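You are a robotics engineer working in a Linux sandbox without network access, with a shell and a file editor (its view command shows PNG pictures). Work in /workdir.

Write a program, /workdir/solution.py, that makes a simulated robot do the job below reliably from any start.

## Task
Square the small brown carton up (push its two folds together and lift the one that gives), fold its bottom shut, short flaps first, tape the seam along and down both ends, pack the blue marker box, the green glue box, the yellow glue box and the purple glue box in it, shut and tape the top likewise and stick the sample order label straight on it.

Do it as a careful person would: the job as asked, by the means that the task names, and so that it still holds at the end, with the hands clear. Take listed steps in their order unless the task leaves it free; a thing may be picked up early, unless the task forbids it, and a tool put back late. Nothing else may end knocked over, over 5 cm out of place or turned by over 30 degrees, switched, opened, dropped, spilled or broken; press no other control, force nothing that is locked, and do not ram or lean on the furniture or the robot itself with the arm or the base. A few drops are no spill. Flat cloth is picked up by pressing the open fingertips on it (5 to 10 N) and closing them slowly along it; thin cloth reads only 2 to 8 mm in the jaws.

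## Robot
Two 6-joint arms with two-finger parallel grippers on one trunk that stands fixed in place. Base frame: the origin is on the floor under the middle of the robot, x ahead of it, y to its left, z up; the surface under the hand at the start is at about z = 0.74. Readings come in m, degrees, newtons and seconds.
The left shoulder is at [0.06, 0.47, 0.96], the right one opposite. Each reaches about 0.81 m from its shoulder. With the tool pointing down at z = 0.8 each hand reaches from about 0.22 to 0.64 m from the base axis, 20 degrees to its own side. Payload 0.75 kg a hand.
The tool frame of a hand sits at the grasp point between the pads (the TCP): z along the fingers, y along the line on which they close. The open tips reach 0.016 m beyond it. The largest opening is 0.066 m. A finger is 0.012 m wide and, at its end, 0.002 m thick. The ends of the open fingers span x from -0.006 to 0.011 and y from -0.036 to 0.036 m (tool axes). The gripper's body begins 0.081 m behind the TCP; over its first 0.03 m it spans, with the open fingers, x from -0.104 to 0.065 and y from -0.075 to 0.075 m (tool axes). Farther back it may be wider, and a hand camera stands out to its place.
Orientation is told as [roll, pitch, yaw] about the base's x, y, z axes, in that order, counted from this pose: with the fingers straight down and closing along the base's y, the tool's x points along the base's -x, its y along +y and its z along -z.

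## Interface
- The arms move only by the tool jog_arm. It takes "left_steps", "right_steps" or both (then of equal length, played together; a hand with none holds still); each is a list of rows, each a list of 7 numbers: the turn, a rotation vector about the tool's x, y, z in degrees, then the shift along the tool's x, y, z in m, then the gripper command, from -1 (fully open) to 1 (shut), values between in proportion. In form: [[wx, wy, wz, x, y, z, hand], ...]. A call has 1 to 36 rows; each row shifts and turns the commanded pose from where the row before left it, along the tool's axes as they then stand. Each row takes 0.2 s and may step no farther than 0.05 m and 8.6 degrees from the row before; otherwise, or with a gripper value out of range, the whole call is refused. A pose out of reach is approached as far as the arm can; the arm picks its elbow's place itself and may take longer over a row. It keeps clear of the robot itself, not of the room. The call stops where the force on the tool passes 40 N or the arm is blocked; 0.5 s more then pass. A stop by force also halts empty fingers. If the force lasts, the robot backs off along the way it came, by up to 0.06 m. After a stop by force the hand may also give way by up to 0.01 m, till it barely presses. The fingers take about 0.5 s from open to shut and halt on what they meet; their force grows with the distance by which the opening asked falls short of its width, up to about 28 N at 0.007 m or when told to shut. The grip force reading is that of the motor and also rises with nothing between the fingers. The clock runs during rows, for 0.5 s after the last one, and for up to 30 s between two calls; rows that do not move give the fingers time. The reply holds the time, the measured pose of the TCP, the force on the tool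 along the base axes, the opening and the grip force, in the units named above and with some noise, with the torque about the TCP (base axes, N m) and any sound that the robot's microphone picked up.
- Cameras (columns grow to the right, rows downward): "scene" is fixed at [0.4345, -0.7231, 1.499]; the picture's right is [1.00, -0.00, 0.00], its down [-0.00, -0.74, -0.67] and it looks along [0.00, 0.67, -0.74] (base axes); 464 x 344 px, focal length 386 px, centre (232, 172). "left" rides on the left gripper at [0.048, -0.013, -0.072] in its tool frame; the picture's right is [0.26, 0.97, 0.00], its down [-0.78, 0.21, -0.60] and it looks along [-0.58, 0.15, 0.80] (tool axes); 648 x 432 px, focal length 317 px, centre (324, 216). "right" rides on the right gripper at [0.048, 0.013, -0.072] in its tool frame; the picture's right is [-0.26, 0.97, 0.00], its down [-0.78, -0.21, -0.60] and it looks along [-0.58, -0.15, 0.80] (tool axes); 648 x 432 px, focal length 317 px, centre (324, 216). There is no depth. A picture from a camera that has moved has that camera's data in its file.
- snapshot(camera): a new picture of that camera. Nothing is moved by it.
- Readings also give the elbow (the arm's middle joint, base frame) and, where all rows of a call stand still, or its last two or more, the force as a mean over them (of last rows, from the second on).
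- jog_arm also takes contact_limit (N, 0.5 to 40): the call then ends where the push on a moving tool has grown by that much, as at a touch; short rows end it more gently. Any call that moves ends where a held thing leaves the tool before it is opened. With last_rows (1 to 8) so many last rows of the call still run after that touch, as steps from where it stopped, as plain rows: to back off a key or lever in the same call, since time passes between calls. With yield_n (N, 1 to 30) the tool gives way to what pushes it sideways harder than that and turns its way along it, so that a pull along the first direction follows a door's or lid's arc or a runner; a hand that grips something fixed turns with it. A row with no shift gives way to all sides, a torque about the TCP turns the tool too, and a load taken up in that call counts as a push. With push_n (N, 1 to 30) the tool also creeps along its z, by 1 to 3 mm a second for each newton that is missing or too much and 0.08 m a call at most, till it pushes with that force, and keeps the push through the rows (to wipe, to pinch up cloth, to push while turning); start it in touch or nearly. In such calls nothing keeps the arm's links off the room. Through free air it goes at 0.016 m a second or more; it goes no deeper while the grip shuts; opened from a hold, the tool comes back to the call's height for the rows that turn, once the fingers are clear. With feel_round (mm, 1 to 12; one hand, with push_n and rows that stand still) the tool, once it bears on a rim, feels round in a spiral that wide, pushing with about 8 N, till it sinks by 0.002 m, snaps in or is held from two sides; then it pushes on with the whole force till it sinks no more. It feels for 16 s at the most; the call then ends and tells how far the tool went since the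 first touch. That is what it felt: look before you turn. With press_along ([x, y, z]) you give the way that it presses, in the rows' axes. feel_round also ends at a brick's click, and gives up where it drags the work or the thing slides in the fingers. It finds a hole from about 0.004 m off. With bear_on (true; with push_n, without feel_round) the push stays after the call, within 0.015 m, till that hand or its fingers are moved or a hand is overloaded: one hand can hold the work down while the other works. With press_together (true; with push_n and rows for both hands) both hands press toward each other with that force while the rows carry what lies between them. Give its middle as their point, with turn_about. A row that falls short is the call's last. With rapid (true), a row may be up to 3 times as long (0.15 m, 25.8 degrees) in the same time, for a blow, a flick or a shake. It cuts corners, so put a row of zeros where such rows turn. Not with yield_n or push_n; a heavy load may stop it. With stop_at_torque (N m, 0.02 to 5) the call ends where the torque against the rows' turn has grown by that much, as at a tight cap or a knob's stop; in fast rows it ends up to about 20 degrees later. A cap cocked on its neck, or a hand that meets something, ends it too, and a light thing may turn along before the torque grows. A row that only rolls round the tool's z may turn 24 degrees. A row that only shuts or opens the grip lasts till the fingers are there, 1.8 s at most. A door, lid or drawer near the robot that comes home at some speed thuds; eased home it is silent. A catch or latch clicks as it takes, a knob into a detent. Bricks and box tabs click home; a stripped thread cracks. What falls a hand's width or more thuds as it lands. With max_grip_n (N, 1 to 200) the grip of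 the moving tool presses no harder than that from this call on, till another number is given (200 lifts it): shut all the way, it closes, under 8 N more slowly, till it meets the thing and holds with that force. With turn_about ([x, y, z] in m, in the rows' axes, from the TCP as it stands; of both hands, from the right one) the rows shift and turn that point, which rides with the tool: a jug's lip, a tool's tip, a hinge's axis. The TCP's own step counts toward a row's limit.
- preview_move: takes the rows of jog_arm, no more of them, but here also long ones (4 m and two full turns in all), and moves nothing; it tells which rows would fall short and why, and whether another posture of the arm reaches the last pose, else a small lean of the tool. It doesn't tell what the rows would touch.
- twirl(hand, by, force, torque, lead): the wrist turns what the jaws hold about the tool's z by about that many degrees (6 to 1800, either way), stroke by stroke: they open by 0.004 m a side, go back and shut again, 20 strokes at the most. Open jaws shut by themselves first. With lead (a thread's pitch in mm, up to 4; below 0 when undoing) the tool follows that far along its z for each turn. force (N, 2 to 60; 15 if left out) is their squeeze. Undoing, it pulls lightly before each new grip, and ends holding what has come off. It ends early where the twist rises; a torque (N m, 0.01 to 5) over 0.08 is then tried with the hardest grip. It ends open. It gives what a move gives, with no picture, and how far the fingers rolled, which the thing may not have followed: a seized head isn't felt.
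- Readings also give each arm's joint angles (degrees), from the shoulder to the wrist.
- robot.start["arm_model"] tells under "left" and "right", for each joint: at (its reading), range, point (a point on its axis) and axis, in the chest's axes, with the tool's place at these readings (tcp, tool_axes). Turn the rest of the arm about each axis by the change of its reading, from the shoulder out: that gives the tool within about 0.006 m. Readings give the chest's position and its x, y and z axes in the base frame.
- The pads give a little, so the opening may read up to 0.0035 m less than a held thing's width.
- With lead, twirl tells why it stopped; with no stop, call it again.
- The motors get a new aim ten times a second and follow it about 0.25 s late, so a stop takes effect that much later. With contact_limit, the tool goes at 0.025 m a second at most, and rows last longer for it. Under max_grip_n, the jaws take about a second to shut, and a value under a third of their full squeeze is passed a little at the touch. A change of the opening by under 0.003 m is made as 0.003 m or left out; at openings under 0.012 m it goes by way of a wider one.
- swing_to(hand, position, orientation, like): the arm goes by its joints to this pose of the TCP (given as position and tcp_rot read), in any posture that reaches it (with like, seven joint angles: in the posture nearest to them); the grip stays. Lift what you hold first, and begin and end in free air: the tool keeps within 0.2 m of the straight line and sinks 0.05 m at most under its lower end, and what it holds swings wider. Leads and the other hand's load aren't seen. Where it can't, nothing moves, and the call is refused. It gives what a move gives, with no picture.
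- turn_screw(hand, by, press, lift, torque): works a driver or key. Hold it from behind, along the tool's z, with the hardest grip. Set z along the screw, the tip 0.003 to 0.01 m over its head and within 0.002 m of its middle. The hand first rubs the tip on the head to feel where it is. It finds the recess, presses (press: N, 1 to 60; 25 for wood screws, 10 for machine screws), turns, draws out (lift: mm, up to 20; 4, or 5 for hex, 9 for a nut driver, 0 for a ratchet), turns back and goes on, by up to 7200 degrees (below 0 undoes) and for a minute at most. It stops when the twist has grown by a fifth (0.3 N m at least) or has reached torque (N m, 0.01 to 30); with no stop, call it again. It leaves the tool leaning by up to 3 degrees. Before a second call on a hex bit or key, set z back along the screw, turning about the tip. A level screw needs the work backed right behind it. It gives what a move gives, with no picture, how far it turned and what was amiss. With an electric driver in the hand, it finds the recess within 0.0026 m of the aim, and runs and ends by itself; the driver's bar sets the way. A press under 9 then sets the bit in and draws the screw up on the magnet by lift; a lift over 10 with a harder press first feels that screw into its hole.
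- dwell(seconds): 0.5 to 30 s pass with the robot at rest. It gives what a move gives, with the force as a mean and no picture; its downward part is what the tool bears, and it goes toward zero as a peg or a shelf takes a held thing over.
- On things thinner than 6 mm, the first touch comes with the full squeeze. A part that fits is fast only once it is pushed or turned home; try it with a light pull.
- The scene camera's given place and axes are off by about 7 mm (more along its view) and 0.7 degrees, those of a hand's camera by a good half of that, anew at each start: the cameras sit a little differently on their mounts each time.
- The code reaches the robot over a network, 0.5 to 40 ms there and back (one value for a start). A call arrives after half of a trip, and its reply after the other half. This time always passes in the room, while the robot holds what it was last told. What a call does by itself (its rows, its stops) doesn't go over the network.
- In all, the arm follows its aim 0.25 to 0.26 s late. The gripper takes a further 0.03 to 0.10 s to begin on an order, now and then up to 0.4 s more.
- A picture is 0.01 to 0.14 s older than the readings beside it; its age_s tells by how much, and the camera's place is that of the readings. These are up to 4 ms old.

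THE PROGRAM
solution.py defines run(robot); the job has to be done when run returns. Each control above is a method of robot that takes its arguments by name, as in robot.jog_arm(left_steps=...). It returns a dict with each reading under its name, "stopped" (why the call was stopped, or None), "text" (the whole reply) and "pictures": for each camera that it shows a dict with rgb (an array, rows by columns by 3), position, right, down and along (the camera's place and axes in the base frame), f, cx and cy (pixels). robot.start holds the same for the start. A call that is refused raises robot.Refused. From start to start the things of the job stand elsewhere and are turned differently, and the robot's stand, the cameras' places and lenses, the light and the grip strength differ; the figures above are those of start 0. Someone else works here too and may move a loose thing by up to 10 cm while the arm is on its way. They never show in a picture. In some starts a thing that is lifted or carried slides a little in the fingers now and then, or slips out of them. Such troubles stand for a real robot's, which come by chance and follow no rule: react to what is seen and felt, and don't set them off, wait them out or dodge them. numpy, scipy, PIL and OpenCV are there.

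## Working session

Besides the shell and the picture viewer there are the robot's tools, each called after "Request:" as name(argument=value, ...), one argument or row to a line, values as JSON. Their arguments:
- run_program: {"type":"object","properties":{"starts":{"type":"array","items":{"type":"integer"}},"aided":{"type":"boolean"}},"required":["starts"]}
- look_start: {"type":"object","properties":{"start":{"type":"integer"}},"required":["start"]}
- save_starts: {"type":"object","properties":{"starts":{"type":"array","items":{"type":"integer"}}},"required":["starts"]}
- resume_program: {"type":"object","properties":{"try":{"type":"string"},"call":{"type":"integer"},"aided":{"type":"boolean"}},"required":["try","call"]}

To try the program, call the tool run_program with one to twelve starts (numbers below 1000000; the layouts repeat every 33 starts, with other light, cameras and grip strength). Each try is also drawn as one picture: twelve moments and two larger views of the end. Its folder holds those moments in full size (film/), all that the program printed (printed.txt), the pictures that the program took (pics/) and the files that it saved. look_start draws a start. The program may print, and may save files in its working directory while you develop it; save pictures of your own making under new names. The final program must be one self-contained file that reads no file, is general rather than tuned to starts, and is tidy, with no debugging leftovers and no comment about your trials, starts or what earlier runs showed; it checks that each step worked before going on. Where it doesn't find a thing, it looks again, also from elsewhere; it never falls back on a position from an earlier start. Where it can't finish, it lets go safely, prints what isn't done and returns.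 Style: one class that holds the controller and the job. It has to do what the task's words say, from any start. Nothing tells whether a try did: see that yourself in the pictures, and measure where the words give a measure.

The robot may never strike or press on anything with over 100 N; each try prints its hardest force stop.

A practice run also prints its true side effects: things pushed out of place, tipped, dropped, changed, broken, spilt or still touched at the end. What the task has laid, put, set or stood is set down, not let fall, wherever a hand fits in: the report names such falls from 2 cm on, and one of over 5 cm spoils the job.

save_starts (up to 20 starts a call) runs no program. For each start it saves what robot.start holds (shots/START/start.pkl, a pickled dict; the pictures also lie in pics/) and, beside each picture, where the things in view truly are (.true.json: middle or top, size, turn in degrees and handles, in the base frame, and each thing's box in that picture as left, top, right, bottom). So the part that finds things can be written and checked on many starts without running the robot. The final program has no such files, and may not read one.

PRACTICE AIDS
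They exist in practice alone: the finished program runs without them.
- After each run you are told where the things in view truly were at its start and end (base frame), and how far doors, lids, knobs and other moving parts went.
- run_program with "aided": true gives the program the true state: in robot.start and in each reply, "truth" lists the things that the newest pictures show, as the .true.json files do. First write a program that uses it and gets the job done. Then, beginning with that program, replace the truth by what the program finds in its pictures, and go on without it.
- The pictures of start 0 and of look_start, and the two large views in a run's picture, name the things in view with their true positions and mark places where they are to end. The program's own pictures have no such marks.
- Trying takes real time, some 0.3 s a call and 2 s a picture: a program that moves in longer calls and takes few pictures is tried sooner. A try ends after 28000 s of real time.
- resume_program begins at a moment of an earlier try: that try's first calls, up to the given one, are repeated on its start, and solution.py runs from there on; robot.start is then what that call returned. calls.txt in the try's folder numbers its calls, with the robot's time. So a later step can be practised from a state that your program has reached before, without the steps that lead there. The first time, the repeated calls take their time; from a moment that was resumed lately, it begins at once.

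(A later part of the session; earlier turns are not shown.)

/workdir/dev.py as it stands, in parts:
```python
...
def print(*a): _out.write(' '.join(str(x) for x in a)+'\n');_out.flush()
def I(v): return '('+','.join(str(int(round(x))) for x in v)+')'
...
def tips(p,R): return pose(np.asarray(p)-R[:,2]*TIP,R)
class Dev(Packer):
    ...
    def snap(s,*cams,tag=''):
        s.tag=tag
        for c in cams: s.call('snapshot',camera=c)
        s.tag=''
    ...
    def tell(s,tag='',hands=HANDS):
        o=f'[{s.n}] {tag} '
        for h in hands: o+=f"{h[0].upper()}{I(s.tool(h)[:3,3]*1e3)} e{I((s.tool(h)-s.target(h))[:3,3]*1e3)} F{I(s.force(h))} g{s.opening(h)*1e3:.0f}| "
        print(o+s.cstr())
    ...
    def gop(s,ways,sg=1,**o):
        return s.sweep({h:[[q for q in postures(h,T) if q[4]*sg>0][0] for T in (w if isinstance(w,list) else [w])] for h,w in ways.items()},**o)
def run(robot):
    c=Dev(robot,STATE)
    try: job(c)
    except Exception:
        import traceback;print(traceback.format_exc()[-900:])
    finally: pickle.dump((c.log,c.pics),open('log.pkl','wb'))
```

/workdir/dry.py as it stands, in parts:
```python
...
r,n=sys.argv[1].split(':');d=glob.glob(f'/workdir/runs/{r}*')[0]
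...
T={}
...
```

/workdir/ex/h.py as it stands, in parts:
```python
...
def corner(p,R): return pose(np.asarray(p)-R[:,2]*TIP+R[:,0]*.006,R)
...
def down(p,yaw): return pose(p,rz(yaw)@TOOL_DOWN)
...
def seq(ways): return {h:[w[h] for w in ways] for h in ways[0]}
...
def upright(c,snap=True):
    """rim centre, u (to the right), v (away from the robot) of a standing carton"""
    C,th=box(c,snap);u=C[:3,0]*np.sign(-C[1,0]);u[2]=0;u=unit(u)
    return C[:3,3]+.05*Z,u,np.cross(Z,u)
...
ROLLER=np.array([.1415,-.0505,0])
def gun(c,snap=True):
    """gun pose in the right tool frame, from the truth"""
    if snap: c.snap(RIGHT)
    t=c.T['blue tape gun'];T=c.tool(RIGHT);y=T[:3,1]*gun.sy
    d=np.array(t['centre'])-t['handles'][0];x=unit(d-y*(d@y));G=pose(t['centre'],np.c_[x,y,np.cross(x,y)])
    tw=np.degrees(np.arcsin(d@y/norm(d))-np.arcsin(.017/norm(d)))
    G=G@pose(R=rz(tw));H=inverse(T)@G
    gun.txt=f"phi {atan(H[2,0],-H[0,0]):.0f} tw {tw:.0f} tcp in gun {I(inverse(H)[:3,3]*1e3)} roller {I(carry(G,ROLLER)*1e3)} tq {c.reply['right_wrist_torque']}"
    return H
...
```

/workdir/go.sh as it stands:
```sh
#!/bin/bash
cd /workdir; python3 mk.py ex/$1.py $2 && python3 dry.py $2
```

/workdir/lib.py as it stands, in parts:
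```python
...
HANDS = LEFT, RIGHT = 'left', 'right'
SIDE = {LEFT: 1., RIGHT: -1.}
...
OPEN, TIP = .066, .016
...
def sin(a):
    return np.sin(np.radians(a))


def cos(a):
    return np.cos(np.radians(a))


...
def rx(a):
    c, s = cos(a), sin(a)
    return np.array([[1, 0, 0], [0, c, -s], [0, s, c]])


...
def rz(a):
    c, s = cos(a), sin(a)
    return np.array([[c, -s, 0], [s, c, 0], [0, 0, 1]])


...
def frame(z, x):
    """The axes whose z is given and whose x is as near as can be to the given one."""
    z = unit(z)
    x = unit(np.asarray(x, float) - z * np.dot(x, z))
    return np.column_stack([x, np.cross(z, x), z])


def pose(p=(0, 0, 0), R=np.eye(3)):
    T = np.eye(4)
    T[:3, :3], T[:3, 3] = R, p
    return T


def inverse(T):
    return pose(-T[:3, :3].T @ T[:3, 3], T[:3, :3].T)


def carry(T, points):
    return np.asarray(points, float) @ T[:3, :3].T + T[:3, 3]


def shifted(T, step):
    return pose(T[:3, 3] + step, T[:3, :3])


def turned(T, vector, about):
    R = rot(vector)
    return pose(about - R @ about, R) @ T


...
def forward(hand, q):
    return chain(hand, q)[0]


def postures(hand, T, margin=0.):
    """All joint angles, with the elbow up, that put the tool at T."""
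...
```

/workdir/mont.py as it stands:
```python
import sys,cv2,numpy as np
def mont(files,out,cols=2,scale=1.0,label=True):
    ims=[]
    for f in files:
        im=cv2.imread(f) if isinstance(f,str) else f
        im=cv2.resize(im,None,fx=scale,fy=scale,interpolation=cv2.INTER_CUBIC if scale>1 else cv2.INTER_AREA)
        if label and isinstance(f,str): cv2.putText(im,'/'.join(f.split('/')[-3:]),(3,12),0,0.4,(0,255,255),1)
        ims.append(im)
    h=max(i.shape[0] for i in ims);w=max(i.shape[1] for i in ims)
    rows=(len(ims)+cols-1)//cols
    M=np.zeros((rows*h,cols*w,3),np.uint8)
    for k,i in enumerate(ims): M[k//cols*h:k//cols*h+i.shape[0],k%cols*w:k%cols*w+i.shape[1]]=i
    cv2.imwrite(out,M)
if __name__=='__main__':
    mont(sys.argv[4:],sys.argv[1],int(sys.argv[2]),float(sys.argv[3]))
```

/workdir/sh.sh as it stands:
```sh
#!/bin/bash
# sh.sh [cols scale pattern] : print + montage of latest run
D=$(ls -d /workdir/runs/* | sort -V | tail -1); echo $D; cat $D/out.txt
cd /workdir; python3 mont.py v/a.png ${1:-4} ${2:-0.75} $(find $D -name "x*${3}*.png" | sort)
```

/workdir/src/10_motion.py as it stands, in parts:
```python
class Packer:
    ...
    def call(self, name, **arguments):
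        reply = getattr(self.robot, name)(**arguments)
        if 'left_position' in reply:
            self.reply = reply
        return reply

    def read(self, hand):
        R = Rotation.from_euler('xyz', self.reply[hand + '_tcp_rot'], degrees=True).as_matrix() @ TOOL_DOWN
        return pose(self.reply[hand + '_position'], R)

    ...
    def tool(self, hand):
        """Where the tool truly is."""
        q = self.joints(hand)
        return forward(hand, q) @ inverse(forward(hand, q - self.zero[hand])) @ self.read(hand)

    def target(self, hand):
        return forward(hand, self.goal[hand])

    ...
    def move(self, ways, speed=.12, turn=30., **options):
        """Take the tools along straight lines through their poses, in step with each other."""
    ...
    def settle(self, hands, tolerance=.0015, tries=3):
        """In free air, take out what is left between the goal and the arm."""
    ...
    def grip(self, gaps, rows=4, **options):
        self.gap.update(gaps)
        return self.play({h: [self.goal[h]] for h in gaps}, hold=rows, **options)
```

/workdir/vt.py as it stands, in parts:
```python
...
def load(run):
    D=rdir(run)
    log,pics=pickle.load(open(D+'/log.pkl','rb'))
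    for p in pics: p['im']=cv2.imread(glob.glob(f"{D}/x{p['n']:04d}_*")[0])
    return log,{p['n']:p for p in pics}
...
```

Request:
resume_program(
  try="runs/033_start26",
  call=61,
  aided=true,
)

```text
start 26: the program ran to its end; ended at 152 s after 49 calls; force stops 0; side effects: sample carton left bottom is still touched; sample gun is still touched; sample carton back bottom is still touched; sample carton front bottom is still touched; picture: runs/037_start26/film.png
truly, at the start (base frame, m): small brown carton middle [0.478, -0.049, 0.742], turned -84.0 degrees; blue marker box middle [0.68, 0.209, 0.76], turned -24.0 degrees; small brown carton inside top [0.433, -0.054, 0.828], turned -84.0 degrees; green glue box middle [0.718, 0.331, 0.761], turned 36.0 degrees; yellow glue box middle [0.544, 0.165, 0.754], turned -94.0 degrees; purple glue box middle [0.562, 0.355, 0.754], turned -4.0 degrees; sample order label middle [0.636, -0.388, 0.815], turned -79.0 degrees; small brown carton left bottom flap middle [0.385, -0.024, 0.749], turned to 0.0 degrees (shut 90.0, open 0.0); small brown carton front bottom flap middle [0.385, -0.059, 0.742], turned to 0.0 degrees (shut 90.0, open 0.0); small brown carton back bottom flap middle [0.402, -0.228, 0.752], turned to 0.0 degrees (shut 90.0, open 0.0); small brown carton left wall middle [0.474, -0.015, 0.749], turned to 2.0 degrees (shut 90.0, open 0.0); small brown carton back wall middle [0.496, -0.218, 0.752], turned to 178.0 degrees (shut 90.0, open 0.0); small brown carton left top flap middle [0.564, -0.005, 0.749], turned to 0.0 degrees (shut 90.0, open 0.0); small brown carton front top flap middle [0.571, -0.04, 0.742], turned to 0.0 degrees (shut 90.0, open 0.0); small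 brown carton back top flap middle [0.589, -0.209, 0.752], turned to 0.0 degrees (shut 90.0, open 0.0)
truly, at the end (base frame, m): small brown carton middle [0.247, 0.035, 0.867], turned -114.0 degrees; blue marker box middle [0.68, 0.209, 0.76], turned -24.0 degrees; small brown carton inside top [0.322, 0.0, 0.918], turned -114.0 degrees; green glue box middle [0.718, 0.331, 0.761], turned 36.0 degrees; yellow glue box middle [0.399, 0.435, 0.754], turned 119.0 degrees; purple glue box middle [0.562, 0.355, 0.754], turned -4.0 degrees; sample order label middle [0.636, -0.388, 0.815], turned -79.0 degrees; small brown carton left bottom flap middle [0.355, 0.074, 0.902], turned to 117.3 degrees (shut 90.0, open 0.0); small brown carton left wall middle [0.374, 0.108, 0.877], turned to 87.8 degrees (shut 90.0, open 0.0); blue tape gun middle [0.534, -0.531, 0.769], turned 1.0 degrees; small brown carton back bottom flap middle [0.388, -0.038, 0.972], turned to 9.5 degrees (shut 90.0, open 0.0); small brown carton front bottom flap middle [0.257, 0.027, 0.957], turned to 27.3 degrees (shut 90.0, open 0.0); small brown carton back wall middle [0.402, -0.041, 0.88], turned to 92.2 degrees (shut 90.0, open 0.0); small brown carton left top flap middle [0.382, 0.109, 0.787], turned to -1.6 degrees (shut 90.0, open 0.0); small brown carton right bottom flap middle [0.29, -0.076, 0.912], turned to 97.3 degrees (shut 90.0, open 0.0); small brown carton back top flap middle [0.41, -0.042, 0.786], turned to -0.9 degrees (shut 90.0, open 0.0)
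truly, parts that move: small brown carton left bottom flap turns from 90 (shut) to 0 (open) degrees: 0 at the start, 0 to 172 on the way, 117.3 at the end; small brown carton front bottom flap turns from 90 (shut) to 0 (open) degrees: 0 at the start, 0 to 68.7 on the way, 27.3 at the end; small brown carton back bottom flap turns from 90 (shut) to 0 (open) degrees: 0 at the start, 0 to 31.4 on the way, 9.5 at the end; small brown carton left wall turns from 90 (shut) to 0 (open) degrees: 2 at the start, 2 to 92.2 on the way, 87.8 at the end; small brown carton back wall turns from 90 (shut) to 0 (open) degrees: 178 at the start, 87.8 to 178 on the way, 92.2 at the end; small brown carton left top flap turns from 90 (shut) to 0 (open) degrees: 0 at the start, -1.7 to 4 on the way, -1.6 at the end; small brown carton front top flap turns from 90 (shut) to 0 (open) degrees: 0 at the start, -0.2 to 0.1 on the way, -0.2 at the end; small brown carton back top flap turns from 90 (shut) to 0 (open) degrees: 0 at the start, -6.8 to 1.4 on the way, -0.9 at the end
```

```bash
cd /workdir && ./sh.sh 5 0.7
```

```text
/workdir/runs/037_start26
[ 0.378 -0.002  0.925] [-0.02 -1.    0.  ] [ 1.   -0.02  0.  ]
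[66] pre L(362,172,1000) e(0,-1,-1) F(0,0,-1) g66| R(355,-175,1000) e(0,1,-1) F(-2,-3,1) g66| B(291,0,872) y-91 t88 LW90 
[68] down L(360,100,920) e(0,-1,3) F(0,0,5) g66| R(357,-104,920) e(1,0,4) F(2,2,5) g66| B(292,0,871) y-91 t88 LB107 LW89 RB106 
STOP 69 stopped in row 7 (left hand): the held thing left the tool; the commanded pose is now the measured one
[70] pinch 8 L(361,118,918) e(0,0,1) F(-1,2,-1) g10| R(357,-122,919) e(0,0,0) F(-1,-2,0) g8| B(294,-1,872) y-91 t88 LB158 LW89 RB162 
[72] pinch L(362,119,918) e(0,1,1) F(-1,1,0) g5| R(358,-123,918) e(1,-1,0) F(0,-2,0) g8| B(295,-2,872) y-91 t88 LB172 LW89 RB162 
[75] free L(360,101,1038) e(0,1,-3) F(-4,5,-3) g66| R(356,-104,1037) e(0,0,-4) F(-4,-6,-4) g66| B(293,-3,872) y-90 t88 LB107 LW88 RB107 
[80] pre L(268,-10,997) e(-1,1,-2) F(4,-7,0) g0| R(486,-34,998) e(0,0,-1) F(-8,-4,-2) g0| B(293,-3,872) y-90 t88 LB105 LW88 RB105 
[82] long (0, 15, 30) L(312,-13,1000) e(-7,-2,1) F(-10,7,0) g0| R(445,-40,994) e(9,-7,-5) F(11,3,1) g0| B(294,2,871) y-101 t88 BB20 FB24 LB103 LW92 RB98 
[84] long (45, 60) L(338,-2,983) e(-7,-5,4) F(-5,-2,5) g0| R(420,-52,989) e(10,-6,10) F(10,4,7) g0| B(286,11,871) y-105 t88 BB31 BT-2 FB56 LB103 LW88 RB98 
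[86] long (75, 90) L(358,16,952) e(0,-1,5) F(-3,0,6) g0| R(403,-63,958) e(5,-1,10) F(4,3,10) g0| B(262,41,868) y-116 t86 BB12 BT-4 FB66 LB103 LT3 LW88 RB97 
[88] long (96,) L(360,17,949) e(2,-1,8) F(-1,2,8) g0| R(403,-61,958) e(6,1,17) F(2,1,17) g0| B(262,44,869) y-117 t87 BB13 BT-7 FB69 LB103 LT4 LW89 RB97 
[90] free L(309,-11,997) e(1,0,-6) F(4,-6,1) g0| R(447,-34,1002) e(0,-1,-1) F(-6,-5,-2) g0| B(260,41,867) y-116 t85 BB11 FB37 LB103 LW88 RB97 
[95] hold 0.04 L(378,79,979) e(-2,-1,0) F(1,-1,3) g66| B(252,40,862) y-116 t82 BB9 FB37 LB103 LW88 RB97 
[97] hold 0.015 L(378,79,955) e(-1,-1,1) F(-1,1,3) g66| B(243,39,860) y-115 t81 BB9 FB37 LB103 LW88 RB97 
[99] hold 0.0 L(380,78,946) e(1,-2,7) F(2,-1,8) g66| B(244,35,864) y-114 t85 BB9 FB32 LB107 LW88 RB97 
[101] hold -0.006 L(381,78,941) e(1,-2,8) F(1,0,11) g66| B(247,35,867) y-114 t86 BB10 FB27 LB115 LW88 RB97 
{'name': 'blue tape gun', 'centre': [0.534, -0.532, 0.769], 'size': [0.307, 0.125, 0.058], 'yaw': 2.0, 'tilt': 0, 'foot_top_z': [0.74, 0.798], 'handles': [[0.441, -0.553, 0.769]]}
[109] gun R(478,-550,762) e(-1,1,-1) F(2,0,9) g22| B(247,35,867) y-114 t86 BB10 FB27 LB117 LT-2 LW88 RB97 
phi -0 tw -0 tcp in gun (-56,-17,-7) roller (677,-577,769) tq [0.27, 0.24, 0.01]
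```

```bash
cd /workdir
cat >> ex/h.py <<'EOF'
def long2(o,v,a,tilt=35,r=.066,hs=((LEFT,1),(RIGHT,-1))):
    return {h:corner(o+s*v*(.0865-r*sin(a)+.002*cos(a))+Z*(r*cos(a)+.002*sin(a)+.002),tool(-s*v,tilt)) for h,s in hs}
EOF
cat > ex/c4.py <<'EOF'
def job(c):
    o,u,v=upright(c)
    P={h:c.target(h) for h in HANDS};c.grip({h:0 for h in HANDS})
    sp=lambda a,z:{h:shifted(turned(P[h],a*Z,o),z*Z+a/40*np.array([.015,0,0])) for h in HANDS}
    c.move(seq([sp(0,.01),sp(20,.01),sp(40,.01),sp(40,0)]),speed=.08);c.snap('scene');c.tell('spun')
    o,u,v=upright(c,False) if not hasattr(c.robot,'rep') else (o+.015*X,rz(40)@u,rz(40)@v)
    def at(x,z,gap=OPEN,t=0): return {h:tips(o+s*u*(.1215-x+gap/2)-.02*v+Z*z,frame(-Z*cos(t)+v*sin(t),-v)) for h,s in((LEFT,-1),(RIGHT,1))}
    c.move(at(.052,-.024),gaps={h:OPEN for h in HANDS},speed=.03);c.move(seq([at(.052,.02,t=10),at(-.03,.03,t=20),at(-.03,.11,t=35)]));c.snap('scene');c.tell('free')
    P=long2(o,v,-15,25);P={h:shifted(P[h],.045*Z) for h in P}
    c.gop(P);c.move(long2(o,v,-15,25));c.settle(HANDS);c.snap('scene');c.tell('pre')
    tl=lambda a:np.interp(a,[0,60],[25,48])
    for aa in((0,15,30),(45,60),(75,90),(98,)):
        c.move(seq([long2(o,v,a,tl(a),.062) for a in aa]),speed=.05);c.snap('scene');c.tell(f'long {aa}')
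    for t in(0,5,20,30):
        if t: c.move(seq([long2(o,v,a,tl(a),.062) for a in (50,75,98)]),speed=.08);c.call('dwell',seconds=t)
        c.move(seq([long2(o,v,a,tl(a),.062) for a in(75,50,30)]),speed=.08);c.snap('scene');c.tell(f'free {t}')
    c.call('dwell',seconds=30);c.snap('scene');c.tell('later')
EOF
./go.sh c4 037:72
```

```text
resume /workdir/runs/037_start26 72 snapshot
Traceback (most recent call last):
  File "solution.py", line 346, in run
    try: job(c)
         ~~~^^^
  File "/workdir/dry.py", line 26, in job
    def job(c): S['CC']=c;j(c)
                          ~^^^
  File "solution.py", line 448, in job
    c.gop(P);c.move(long2(o,v,-15,25));c.settle(HANDS);c.snap('scene');c.tell('pre')
    ~~~~~^^^
  File "solution.py", line 343, in gop
    return s.sweep({h:[[q for q in postures(h,T) if q[4]*sg>0][0] for T in (w if isinstance(w,list) else [w])] for h,w in ways.items()},**o)
                       ~~~~~~~~~~~~~~~~~~~~~~~~~~~~~~~~~~~~~~~^^^
IndexError: list index out of range


last: ['[79] free L(248,108,1048) e(0,0,0) F(-1,1,0) g5| R(503,-158,1048) e(0,0,0) F(0,-']
```

```bash
cd /workdir && python3 - <<'EOF'
s=open('ex/c4.py').read()
s=s.replace("a/40*np.array([.015,0,0])","a/45*np.array([-.005,.05,0])").replace("sp(40,.01),sp(40,0)","sp(45,.01),sp(45,0)").replace("(o+.015*X,rz(40)@u,rz(40)@v)","(o+[-.005,.05,0],rz(45)@u,rz(45)@v)")
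s=s.replace("long2(o,v,-15,25)","long2(o,v,-15,10)").replace("[0,60],[25,48]","[0,70],[14,48]").replace(".045*Z",".035*Z")
open('ex/c4.py','w').write(s)
EOF
./go.sh c4 037:72
```

```text
resume /workdir/runs/037_start26 72 snapshot
dry ok
```

Request:
resume_program(
  try="runs/037_start26",
  call=72,
  aided=true,
)

```text
start 26: the program ran to its end; ended at 238 s after 36 calls; force stops 0; side effects: none; picture: runs/038_start26/film.png
truly, at the start (base frame, m): small brown carton middle [0.478, -0.049, 0.742], turned -84.0 degrees; blue marker box middle [0.68, 0.209, 0.76], turned -24.0 degrees; small brown carton inside top [0.433, -0.054, 0.828], turned -84.0 degrees; green glue box middle [0.718, 0.331, 0.761], turned 36.0 degrees; yellow glue box middle [0.544, 0.165, 0.754], turned -94.0 degrees; purple glue box middle [0.562, 0.355, 0.754], turned -4.0 degrees; sample order label middle [0.636, -0.388, 0.815], turned -79.0 degrees; small brown carton left bottom flap middle [0.385, -0.024, 0.749], turned to 0.0 degrees (shut 90.0, open 0.0); small brown carton front bottom flap middle [0.385, -0.059, 0.742], turned to 0.0 degrees (shut 90.0, open 0.0); small brown carton back bottom flap middle [0.402, -0.228, 0.752], turned to 0.0 degrees (shut 90.0, open 0.0); small brown carton left wall middle [0.474, -0.015, 0.749], turned to 2.0 degrees (shut 90.0, open 0.0); small brown carton back wall middle [0.496, -0.218, 0.752], turned to 178.0 degrees (shut 90.0, open 0.0); small brown carton left top flap middle [0.564, -0.005, 0.749], turned to 0.0 degrees (shut 90.0, open 0.0); small brown carton front top flap middle [0.571, -0.04, 0.742], turned to 0.0 degrees (shut 90.0, open 0.0); small brown carton back top flap middle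 [0.589, -0.209, 0.752], turned to 0.0 degrees (shut 90.0, open 0.0)
truly, at the end (base frame, m): small brown carton middle [0.321, -0.015, 0.876], turned -46.0 degrees; blue marker box middle [0.68, 0.209, 0.76], turned -24.0 degrees; small brown carton inside top [0.383, 0.046, 0.921], turned -46.0 degrees; green glue box middle [0.718, 0.331, 0.761], turned 36.0 degrees; yellow glue box middle [0.399, 0.435, 0.754], turned 119.0 degrees; purple glue box middle [0.562, 0.355, 0.754], turned -4.0 degrees; sample order label middle [0.636, -0.388, 0.815], turned -79.0 degrees; small brown carton front bottom flap middle [0.346, 0.009, 0.953], turned to 53.6 degrees (shut 90.0, open 0.0); small brown carton back bottom flap middle [0.425, 0.077, 0.953], turned to 53.5 degrees (shut 90.0, open 0.0); small brown carton back wall middle [0.45, 0.101, 0.876], turned to 92.3 degrees (shut 90.0, open 0.0); small brown carton left bottom flap middle [0.328, 0.1, 0.912], turned to 105.0 degrees (shut 90.0, open 0.0); small brown carton right bottom flap middle [0.441, -0.013, 0.916], turned to 99.2 degrees (shut 90.0, open 0.0); small brown carton left wall middle [0.301, 0.131, 0.876], turned to 87.7 degrees (shut 90.0, open 0.0); small brown carton front top flap middle [0.321, -0.015, 0.783], turned to 0.3 degrees (shut 90.0, open 0.0); small brown carton back top flap middle [0.449, 0.1, 0.783], turned to 2.1 degrees (shut 90.0, open 0.0); small brown carton left top flap middle [0.301, 0.131, 0.787], turned to 0.0 degrees (shut 90.0, open 0.0)
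truly, parts that move: small brown carton left bottom flap turns from 90 (shut) to 0 (open) degrees: 0 at the start, 0 to 172 on the way, 105 at the end; small brown carton front bottom flap turns from 90 (shut) to 0 (open) degrees: 0 at the start, -1.1 to 90.6 on the way, 53.6 at the end; small brown carton back bottom flap turns from 90 (shut) to 0 (open) degrees: 0 at the start, 0 to 90.6 on the way, 53.5 at the end; small brown carton left wall turns from 90 (shut) to 0 (open) degrees: 2 at the start, 2 to 89.5 on the way, 87.7 at the end; small brown carton back wall turns from 90 (shut) to 0 (open) degrees: 178 at the start, 90.5 to 178 on the way, 92.3 at the end; small brown carton left top flap turns from 90 (shut) to 0 (open) degrees: 0 at the start, 0 to 0.2 on the way, 0 at the end; small brown carton front top flap turns from 90 (shut) to 0 (open) degrees: 0 at the start, 0 to 2.6 on the way, 0.3 at the end; small brown carton back top flap turns from 90 (shut) to 0 (open) degrees: 0 at the start, -0.5 to 2.1 on the way, 2.1 at the end
```

```bash
cd /workdir && ./sh.sh 5 0.7
```

```text
/workdir/runs/038_start26
[76] spun L(276,118,919) e(0,0,1) F(0,0,12) g5| R(443,-57,926) e(1,-2,7) F(2,2,4) g8| B(313,-16,876) y-46 t89 LB172 LW89 RB163 
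[79] free L(227,156,1045) e(0,-1,-3) F(-1,5,-2) g66| R(486,-107,1044) e(1,0,-4) F(5,4,1) g66| B(311,-23,876) y-46 t90 LB106 LW88 RB106 
80 ['the left wrist leant on something, up to 6 N']
[84] pre L(458,125,1004) e(0,0,0) F(1,-1,-2) g66| R(294,-34,1004) e(-1,0,0) F(1,4,0) g66| B(311,-23,876) y-46 t90 LB106 LW88 RB106 
[86] long (0, 15, 30) L(437,106,988) e(11,11,-4) F(2,8,2) g66| R(323,-4,992) e(-4,0,0) F(-2,1,4) g66| B(317,-19,876) y-45 t90 BB15 FB26 LB105 LW88 RB104 
[88] long (45, 60) L(421,89,970) e(9,9,3) F(6,5,7) g66| R(338,12,969) e(-3,1,2) F(-4,-4,7) g66| B(317,-20,876) y-45 t90 BB52 FB60 FT2 LB105 LW88 RB104 
[90] long (75, 90) L(404,72,944) e(-1,-2,9) F(0,0,11) g66| R(350,19,944) e(2,1,9) F(0,-1,8) g66| B(316,-21,876) y-45 t90 BB91 FB91 FT3 LB105 LW88 RB104 
[92] long (98,) L(404,70,944) e(-1,-4,18) F(1,-2,17) g66| R(351,20,944) e(4,3,17) F(1,1,13) g66| B(316,-21,876) y-45 t90 BB91 FB91 FT3 LB105 LW88 RB104 
[94] free 0 L(427,95,985) e(0,0,-7) F(0,-1,-2) g66| R(327,-4,990) e(1,0,-3) F(-2,-6,-2) g66| B(317,-20,876) y-45 t90 BB48 FB48 FT2 LB105 LW88 RB104 
[98] free 5 L(427,96,986) e(0,1,-6) F(0,-1,-2) g66| R(326,-4,989) e(0,0,-3) F(-3,-5,-2) g66| B(319,-17,876) y-45 t90 BB53 FB53 LB105 LW88 RB99 
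[102] free 20 L(427,94,986) e(0,0,-7) F(1,0,-3) g66| R(326,-3,989) e(0,1,-3) F(-3,-4,-2) g66| B(320,-16,876) y-46 t90 BB54 BT2 FB54 LB105 LW88 RB99 
[106] free 30 L(427,96,986) e(0,1,-6) F(2,1,-2) g66| R(327,-4,990) e(1,0,-2) F(-2,-5,-1) g66| B(321,-15,876) y-46 t90 BB54 BT2 FB54 LB105 LW88 RB99 
[108] later L(426,95,996) e(0,0,4) F(3,-2,-1) g66| R(328,-3,988) e(2,0,-4) F(-1,-1,0) g66| B(321,-15,876) y-46 t90 BB54 BT2 FB54 LB105 LW88 RB99 
```

```bash
cd /workdir
cat >> ex/h.py <<'EOF'
def ggrasp(phi=48,x=-.055,z=-.003): return pose([x,-.017,z],frame(X*sin(phi)-Z*cos(phi),X*cos(phi)+Z*sin(phi)))
def gpose(p,t,e):
    """gun pose with its roller at p, travelling along t, handle raised by e"""
    x=-(t*cos(e)+Z*sin(e));y=-t*sin(e)+Z*cos(e);R=np.c_[x,y,np.cross(x,y)]
    return pose(p-R@ROLLER,R)
gun.sy=-1
EOF
python3 mk.py lib; cat > /tmp/t.py <<'EOF'
import sys;sys.path.insert(0,'/workdir')
from lib import *
exec(open('/workdir/ex/h.py').read())
np.set_printoptions(precision=0,suppress=True,linewidth=200)
G=pose([.534,-.532,.769],rz(2));H=ggrasp()
print('pick',postures(RIGHT,G@H),postures(RIGHT,shifted(G@H,.1*Z)))
for a in(15,30,60,90): print(a,postures(RIGHT,shifted(G@pose(R=rx(a))@H,[-.05,.1*a/90,.2])))
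o=np.array([.36,0,.927]);u=rz(-25)@X
for s,z,e in((.2,.1,30),(.2,.05,60),(.135,-.045,92),(.135,0,90),(.1,.012,80),(0,.012,70),(-.11,.012,60),(-.135,-.045,45),(-.135,-.045,30),(-.135,-.045,70)):
    print(s,z,e,postures(RIGHT,gpose(o+u*s+Z*z,-u,e)@H))
EOF
python3 /tmp/t.py
```

```text
pick [array([-18.,  30., 134., 153.,  34.,   9.]), array([ -18.,   30.,  134.,  -27.,  -34., -171.])] [array([-18.,  10., 135., 127.,  18.,  39.]), array([ -18.,   10.,  135.,  -53.,  -18., -141.])]
15 [array([-25., -11., 137.,  69.,  32., 105.]), array([ -25.,  -11.,  137., -111.,  -32.,  -75.])]
30 [array([-27.,  -7., 137.,  78.,  42., 105.]), array([ -27.,   -7.,  137., -102.,  -42.,  -75.])]
60 [array([-29.,   3., 140.,  94.,  62., 107.]), array([-29.,   3., 140., -86., -62., -73.])]
90 [array([-24.,  16., 143., 111.,  82., 109.]), array([-24.,  16., 143., -69., -82., -71.])]
0.2 0.1 30 [array([ 66.,  12.,  80., -62.,  48.,   3.])]
0.2 0.05 60 [array([ 48.,  18.,  60., -11.,  54., -26.]), array([ 48.,  18.,  60., 169., -54., 154.])]
0.135 -0.045 92 [array([ 34.,  28.,  56.,  25.,  61., -36.]), array([  34.,   28.,   56., -155.,  -61.,  144.])]
0.135 0 90 [array([ 35.,  29.,  46.,  21.,  68., -31.]), array([  35.,   29.,   46., -159.,  -68.,  149.])]
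0.1 0.012 80 [array([ 46.,  19.,  60.,   7.,  59., -24.]), array([  46.,   19.,   60., -173.,  -59.,  156.])]
0 0.012 70 [array([ 67.,  13.,  70., -20.,  55.,  -1.])]
-0.11 0.012 60 [array([ 88.,  21.,  63., -41.,  67.,  18.]), array([  88.,   21.,   63.,  139.,  -67., -162.])]
-0.135 -0.045 45 [array([ 99.,  32.,  64., -59.,  71.,  30.]), array([  99.,   32.,   64.,  121.,  -71., -150.])]
-0.135 -0.045 30 [array([104.,  43.,  57., -69.,  80.,  28.]), array([ 104.,   43.,   57.,  111.,  -80., -152.])]
-0.135 -0.045 70 [array([ 84.,  18.,  74., -34.,  55.,  23.]), array([  84.,   18.,   74.,  146.,  -55., -157.])]
```

```bash
cd /workdir && cat >> /tmp/t.py <<'EOF'
print()
a=postures(RIGHT,shifted(G@pose(R=rx(15))@H,[-.05,.02,.22]))[0];b=postures(RIGHT,gpose(o+u*.17+Z*.03-.1*np.cross(Z,u),-u,75)@H)[0]
for q in np.linspace(a,b,9):
    g=forward(RIGHT,q)@inverse(H);print(q,g[:3,2]*100,carry(g,ROLLER)*1000)
EOF
python3 /tmp/t.py | tail -9
```

```text
[-24. -14. 135.  63.  33. 114.] [  1. -26.  97.] [ 627. -556.  976.]
[-17. -12. 128.  56.  36.  95.] [ -6.   7. 100.] [ 646. -427. 1015.]
[ -9. -10. 121.  50.  39.  76.] [-29.  31.  91.] [ 621. -305. 1029.]
[ -2.  -7. 114.  44.  41.  56.] [-58.  38.  72.] [ 567. -213. 1021.]
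[  5.  -5. 107.  37.  44.  37.] [-84.  26.  48.] [ 506. -158.  997.]
[ 13.  -3. 100.  31.  47.  18.] [-97.  -2.  24.] [ 458. -140.  967.]
[20. -1. 93. 25. 50. -1.] [-93. -36.   5.] [ 435. -147.  945.]
[ 28.   1.  86.  18.  53. -20.] [-73. -69.  -3.] [ 442. -159.  939.]
[ 35.   3.  79.  12.  55. -39.] [-42. -91.  -0.] [ 472. -162.  957.]
```

```bash
cd /workdir && cat > ex/c5.py <<'EOF'
def job(c):
    o,u,v=upright(c)
    P={h:c.target(h) for h in HANDS};c.grip({h:0 for h in HANDS})
    sp=lambda a,z:{h:shifted(turned(P[h],a*Z,o),z*Z+a/65*np.array([-.01,.005,0])) for h in HANDS}
    c.move(seq([sp(0,.01),sp(20,.01),sp(45,.01),sp(65,.01),sp(65,0.002)]),speed=.08);c.snap('scene');c.tell('spun')
    o,u,v=upright(c,False) if not hasattr(c.robot,'rep') else (o+[-.01,.005,0],rz(65)@u,rz(65)@v)
    def at(x,z,gap=OPEN,t=0): return {h:tips(o+s*u*(.1215-x+gap/2)-.02*v+Z*z,frame(-Z*cos(t)+v*sin(t)*s,-v)) for h,s in((LEFT,-1),(RIGHT,1))}
    c.move(at(.052,-.024),gaps={h:OPEN for h in HANDS},speed=.03);c.move(seq([at(.052,.02,t=10),at(-.02,.03,t=20),at(-.02,.12,t=40)]));c.snap('scene');c.tell('free')
    o,u,v=upright(c,False) if not hasattr(c.robot,'rep') else (o,u,v)
    P=long2(o,v,-15,25);P={h:shifted(P[h],.06*Z) for h in P}
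    c.gop(P);c.move(long2(o,v,-15,20));c.settle(HANDS);c.snap('scene');c.tell('pre')
    tl=lambda a:np.interp(a,[0,70],[20,48])
    c.move(seq([long2(o,v,a,tl(a),.062) for a in (0,15,30,45,60,75,92)]),speed=.05);c.call('dwell',seconds=4)
    c.move(seq([long2(o,v,a,tl(a),.062) for a in(75,50,30)]),speed=.08);c.snap('scene');c.tell('free')
    o,u,v=upright(c,False) if not hasattr(c.robot,'rep') else (o,u,v)
    Hd=lambda z:tips(o-.06*u+z*Z,tool(u,30))
    c.move({h:shifted(c.target(h),.05*Z-SIDE[h]*-.04*v) for h in HANDS})
    c.gop({RIGHT:down((.4,-.45,1.0),0)});c.gop({LEFT:Hd(.10)});c.settle([LEFT])
    c.move({LEFT:Hd(-.002)},speed=.05);c.snap('scene',LEFT,RIGHT);c.tell('hold',[LEFT])
    t=c.T['blue tape gun'];G=pose(t['centre'],rz(t['yaw']));H=ggrasp();c.gap[RIGHT]=.05
    c.gop({RIGHT:[shifted(G@H,.15*Z),shifted(G@H,.06*Z)]});c.settle([RIGHT]);c.snap(RIGHT);c.move({RIGHT:G@H},speed=.06);c.settle([RIGHT]);c.tell('at',[RIGHT]);c.grip({RIGHT:0},rows=5,max_grip_n=200);c.tell('gun',[RIGHT]);gun(c);print(gun.txt)
    c.load[RIGHT]=(.4,carry(inverse(H),[.02,0,0]))
    c.move({RIGHT:shifted(G@H,.08*Z)},speed=.05);c.snap('scene');c.tell('lift',[RIGHT]);gun(c);print(gun.txt)
    c.gop({RIGHT:[shifted(G@pose(R=rx(15))@H,[-.05,.02,.22]),gpose(o+u*.17+Z*.03-.1*v,-u,75)@H]});c.snap('scene');c.tell('near',[RIGHT]);H=inverse(gun(c));print(gun.txt)
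    c.move({RIGHT:[gpose(o+u*.16-Z*.0,-u,90)@H,gpose(o+u*.155-Z*.05,-u,92)@H]},speed=.08);c.settle([RIGHT]);c.snap('scene',LEFT);c.tell('prestart');gun(c);print(gun.txt,o,u)
EOF
./go.sh c5 037:72
```

```text
resume /workdir/runs/037_start26 72 snapshot
Traceback (most recent call last):
  File "solution.py", line 346, in run
    try: job(c)
         ~~~^^^
  File "/workdir/dry.py", line 26, in job
    def job(c): S['CC']=c;j(c)
                          ~^^^
  File "solution.py", line 469, in job
    c.move({RIGHT:[gpose(o+u*.16-Z*.0,-u,90)@H,gpose(o+u*.155-Z*.05,-u,92)@H]},speed=.08);c.settle([RIGHT]);c.snap('scene',LEFT);c.tell('prestart');gun(c);print(gun.txt,o,u)
    ~~~~~~^^^^^^^^^^^^^^^^^^^^^^^^^^^^^^^^^^^^^^^^^^^^^^^^^^^^^^^^^^^^^^^^^^^^^^^^^^^^^^^
  File "solution.py", line 250, in move
    raise Trouble(f'the {hand} arm cannot follow its way')
Trouble: the right arm cannot follow its way


last: ['[104] near R(478,-145,1153) e(0,0,0) F(0,-2,0) g8| B(295,-2,872) y-91 t88 LB172 ']
```

```bash
cd /workdir && python3 - <<'EOF'
s=open('ex/h.py').read()
s=s.replace("""    if snap: c.snap(RIGHT)
""","""    if snap: c.snap(RIGHT)
    if hasattr(c.robot,'rep'): gun.txt='';return inverse(ggrasp())
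""")
open('ex/h.py','w').write(s)
EOF
./go.sh c5 037:72
```

```text
resume /workdir/runs/037_start26 72 snapshot
Traceback (most recent call last):
  File "solution.py", line 346, in run
    try: job(c)
         ~~~^^^
  File "/workdir/dry.py", line 26, in job
    def job(c): S['CC']=c;j(c)
                          ~^^^
  File "solution.py", line 470, in job
    c.move({RIGHT:[gpose(o+u*.16-Z*.0,-u,90)@H,gpose(o+u*.155-Z*.05,-u,92)@H]},speed=.08);c.settle([RIGHT]);c.snap('scene',LEFT);c.tell('prestart');gun(c);print(gun.txt,o,u)
    ~~~~~~^^^^^^^^^^^^^^^^^^^^^^^^^^^^^^^^^^^^^^^^^^^^^^^^^^^^^^^^^^^^^^^^^^^^^^^^^^^^^^^
  File "solution.py", line 250, in move
    raise Trouble(f'the {hand} arm cannot follow its way')
Trouble: the right arm cannot follow its way


last: ['[104] near R(478,-145,1153) e(0,0,0) F(0,-2,0) g8| B(295,-2,872) y-91 t88 LB172 ']
```

```bash
cd /workdir && sed -i 's/gpose(o+u\*.16-Z\*.0,-u,90)@H,gpose(o+u\*.155-Z\*.05,-u,92)@H/gpose(o+u*.165-Z*.01,-u,78)@H,gpose(o+u*.15-Z*.05,-u,88)@H/' ex/c5.py && ./go.sh c5 037:72
```

```text
resume /workdir/runs/037_start26 72 snapshot
dry ok
```

Request:
resume_program(
  try="runs/037_start26",
  call=72,
  aided=true,
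)

```text
start 26: the program ran to its end; ended at 184 s after 45 calls; force stops 0; side effects: sample carton back bottom is still touched; sample carton front bottom is still touched; sample gun is still touched; picture: runs/039_start26/film.png
truly, at the start (base frame, m): small brown carton middle [0.478, -0.049, 0.742], turned -84.0 degrees; blue marker box middle [0.68, 0.209, 0.76], turned -24.0 degrees; small brown carton inside top [0.433, -0.054, 0.828], turned -84.0 degrees; green glue box middle [0.718, 0.331, 0.761], turned 36.0 degrees; yellow glue box middle [0.544, 0.165, 0.754], turned -94.0 degrees; purple glue box middle [0.562, 0.355, 0.754], turned -4.0 degrees; sample order label middle [0.636, -0.388, 0.815], turned -79.0 degrees; small brown carton left bottom flap middle [0.385, -0.024, 0.749], turned to 0.0 degrees (shut 90.0, open 0.0); small brown carton front bottom flap middle [0.385, -0.059, 0.742], turned to 0.0 degrees (shut 90.0, open 0.0); small brown carton back bottom flap middle [0.402, -0.228, 0.752], turned to 0.0 degrees (shut 90.0, open 0.0); small brown carton left wall middle [0.474, -0.015, 0.749], turned to 2.0 degrees (shut 90.0, open 0.0); small brown carton back wall middle [0.496, -0.218, 0.752], turned to 178.0 degrees (shut 90.0, open 0.0); small brown carton left top flap middle [0.564, -0.005, 0.749], turned to 0.0 degrees (shut 90.0, open 0.0); small brown carton front top flap middle [0.571, -0.04, 0.742], turned to 0.0 degrees (shut 90.0, open 0.0); small brown carton back top flap middle [0.589, -0.209, 0.752], turned to 0.0 degrees (shut 90.0, open 0.0)
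truly, at the end (base frame, m): blue marker box middle [0.68, 0.209, 0.76], turned -24.0 degrees; small brown carton inside top [0.374, -0.002, 0.921], turned -25.0 degrees; green glue box middle [0.718, 0.331, 0.761], turned 36.0 degrees; yellow glue box middle [0.399, 0.435, 0.754], turned 119.0 degrees; purple glue box middle [0.562, 0.355, 0.754], turned -4.0 degrees; sample order label middle [0.636, -0.388, 0.815], turned -79.0 degrees; small brown carton left bottom flap middle [0.304, 0.029, 0.912], turned to 105.1 degrees (shut 90.0, open 0.0); blue tape gun middle [0.553, -0.075, 1.019], turned 46.0 degrees; small brown carton front bottom flap middle [0.356, -0.042, 0.927], turned to 90.0 degrees (shut 90.0, open 0.0); small brown carton left wall middle [0.267, 0.049, 0.876], turned to 87.7 degrees (shut 90.0, open 0.0); small brown carton back bottom flap middle [0.399, 0.034, 0.927], turned to 90.5 degrees (shut 90.0, open 0.0); small brown carton back wall middle [0.418, 0.073, 0.876], turned to 92.3 degrees (shut 90.0, open 0.0); small brown carton right bottom flap middle [0.45, -0.036, 0.916], turned to 99.1 degrees (shut 90.0, open 0.0); small brown carton left top flap middle [0.268, 0.049, 0.787], turned to 0.0 degrees (shut 90.0, open 0.0); small brown carton back top flap middle [0.418, 0.073, 0.783], turned to 0.3 degrees (shut 90.0, open 0.0); small brown carton right wall middle [0.488, -0.056, 0.876], turned to 87.7 degrees (shut 90.0, open 0.0)
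truly, parts that move: small brown carton left bottom flap turns from 90 (shut) to 0 (open) degrees: 0 at the start, 0 to 172 on the way, 105.1 at the end; small brown carton front bottom flap turns from 90 (shut) to 0 (open) degrees: 0 at the start, -1.4 to 90.6 on the way, 90 at the end; small brown carton back bottom flap turns from 90 (shut) to 0 (open) degrees: 0 at the start, -0.7 to 90.5 on the way, 90.5 at the end; small brown carton left wall turns from 90 (shut) to 0 (open) degrees: 2 at the start, 2 to 89.2 on the way, 87.7 at the end; small brown carton back wall turns from 90 (shut) to 0 (open) degrees: 178 at the start, 90.8 to 178 on the way, 92.3 at the end; small brown carton left top flap turns from 90 (shut) to 0 (open) degrees: 0 at the start, 0 to 0 on the way, 0 at the end; small brown carton front top flap turns from 90 (shut) to 0 (open) degrees: 0 at the start, 0 to 2.9 on the way, 1.8 at the end; small brown carton back top flap turns from 90 (shut) to 0 (open) degrees: 0 at the start, -0.7 to 1.5 on the way, 0.3 at the end
```

```bash
cd /workdir && ./sh.sh 5 0.7
```

```text
/workdir/runs/039_start26
[76] spun L(252,35,919) e(0,1,0) F(0,0,3) g5| R(467,-73,929) e(0,-1,9) F(-6,-8,-4) g8| B(333,-79,878) y-26 t88 LB172 LW89 RB162 
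[79] free L(211,67,1053) e(1,0,-3) F(2,-4,-1) g66| R(517,-102,1051) e(1,0,-5) F(7,4,1) g66| B(333,-79,876) y-29 t90 LB105 LW88 RB99 
[84] pre L(422,106,1001) e(0,0,-1) F(3,-2,-1) g66| R(322,-105,1002) e(1,0,0) F(0,0,-2) g66| B(333,-79,876) y-29 t90 LB105 LW88 RB99 
[88] free L(403,65,985) e(0,1,-6) F(1,-1,-3) g66| R(341,-64,991) e(0,-1,0) F(0,-1,-4) g66| B(337,-81,876) y-25 t90 BB52 FB52 FT2 LB105 LW88 RB99 
[97] hold L(310,28,947) e(0,-2,11) F(0,0,11) g65| B(337,-81,876) y-25 t90 BB90 FB89 LB105 LW88 RB99 
[104] at R(480,-552,766) e(0,-1,0) F(0,1,-4) g50| BB90 FB90 LB105 LW88 RB99 
[105] gun R(480,-552,767) e(0,-1,1) F(-1,0,-1) g22| BB90 FB90 LB105 LW88 RB99 

[108] lift R(482,-550,846) e(2,1,0) F(1,-1,-8) g22| BB90 FB90 LB105 LW88 RB99 

[112] near R(467,-151,1152) e(1,1,-1) F(-4,-3,-7) g22| BB90 FB90 LB105 LW88 RB99 

[116] prestart L(310,28,946) e(0,-2,10) F(-2,1,14) g65| R(533,-73,1072) e(1,0,0) F(-8,-4,-7) g22| BB90 FB90 LB105 LW88 RB99 
 [0.371 0.    0.925] [ 0.902 -0.432  0.   ]
```

View /workdir/v/a.png

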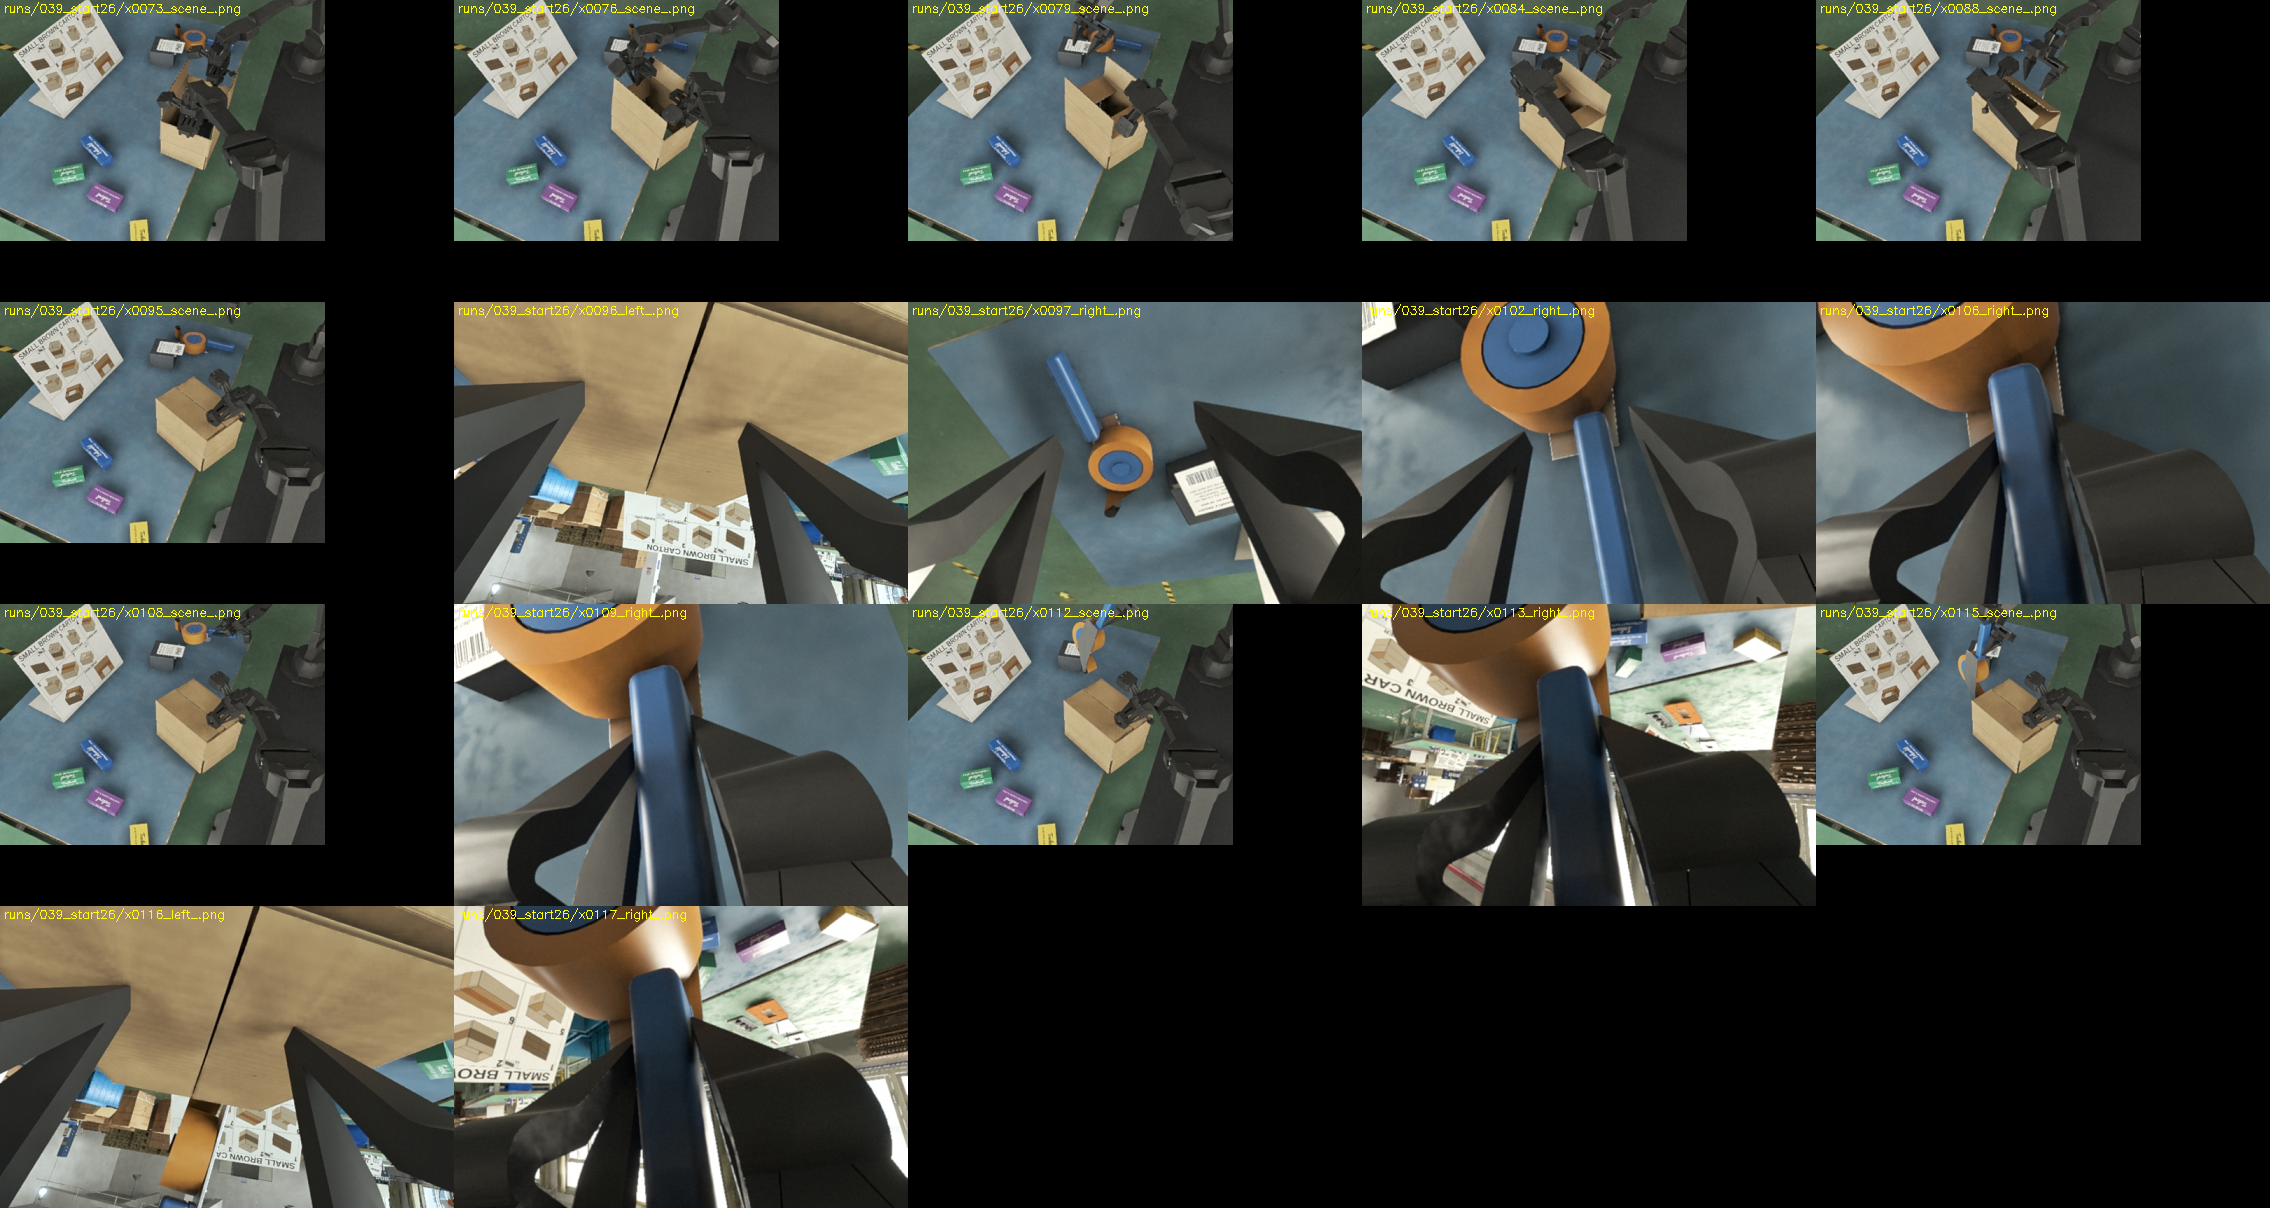

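```bash
cd /workdir && sed -i "s/hasattr(c.robot,'rep')/DRY(c)/g" ex/h.py ex/c*.py && cat >> ex/h.py <<'EOF'
def DRY(c): return type(c.robot).__name__=='R'
EOF
cat > ex/c6.py <<'EOF'
def job(c):
    o,u,v=upright(c);o[2]=.9285;H=inverse(gun(c));print(gun.txt,o,u)
    def at(s,z,e): return gpose(o+u*s+Z*z,-u,e)@H
    def tell(t,*cams):
        c.snap('scene',*cams);c.tell(t);G=c.tool(RIGHT)@gun(c,False);r=carry(G,ROLLER)-o;print('     ',I(np.array([r@u,r@v,r[2]])*1e3),gun.txt[:40],[t for t in c.reply.get('truth',[]) if 'tape' in t['name'] and 'gun' not in t['name']])
    c.move({RIGHT:at(.145,-.05,90)},speed=.05);c.settle([RIGHT]);tell('near')
    c.move({RIGHT:at(.125,-.05,90)},speed=.03);tell('press')
    c.move({RIGHT:at(.125,-.025,90)},speed=.03);tell('up')
    c.move({RIGHT:[at(.125,-.005,88),at(.122,.0,85),at(.11,.003,80)]},speed=.03);tell('corner',LEFT)
    c.move({RIGHT:at(.06,.002,75)},speed=.04);tell('top',LEFT)
    c.move({RIGHT:at(.02,.002,75)},speed=.04);tell('top',LEFT)
    c.move({RIGHT:at(.0,.05,75)},speed=.04);tell('lift',LEFT)
EOF
./go.sh c6 039:117
```

```text
resume /workdir/runs/039_start26 117 snapshot
dry ok
```

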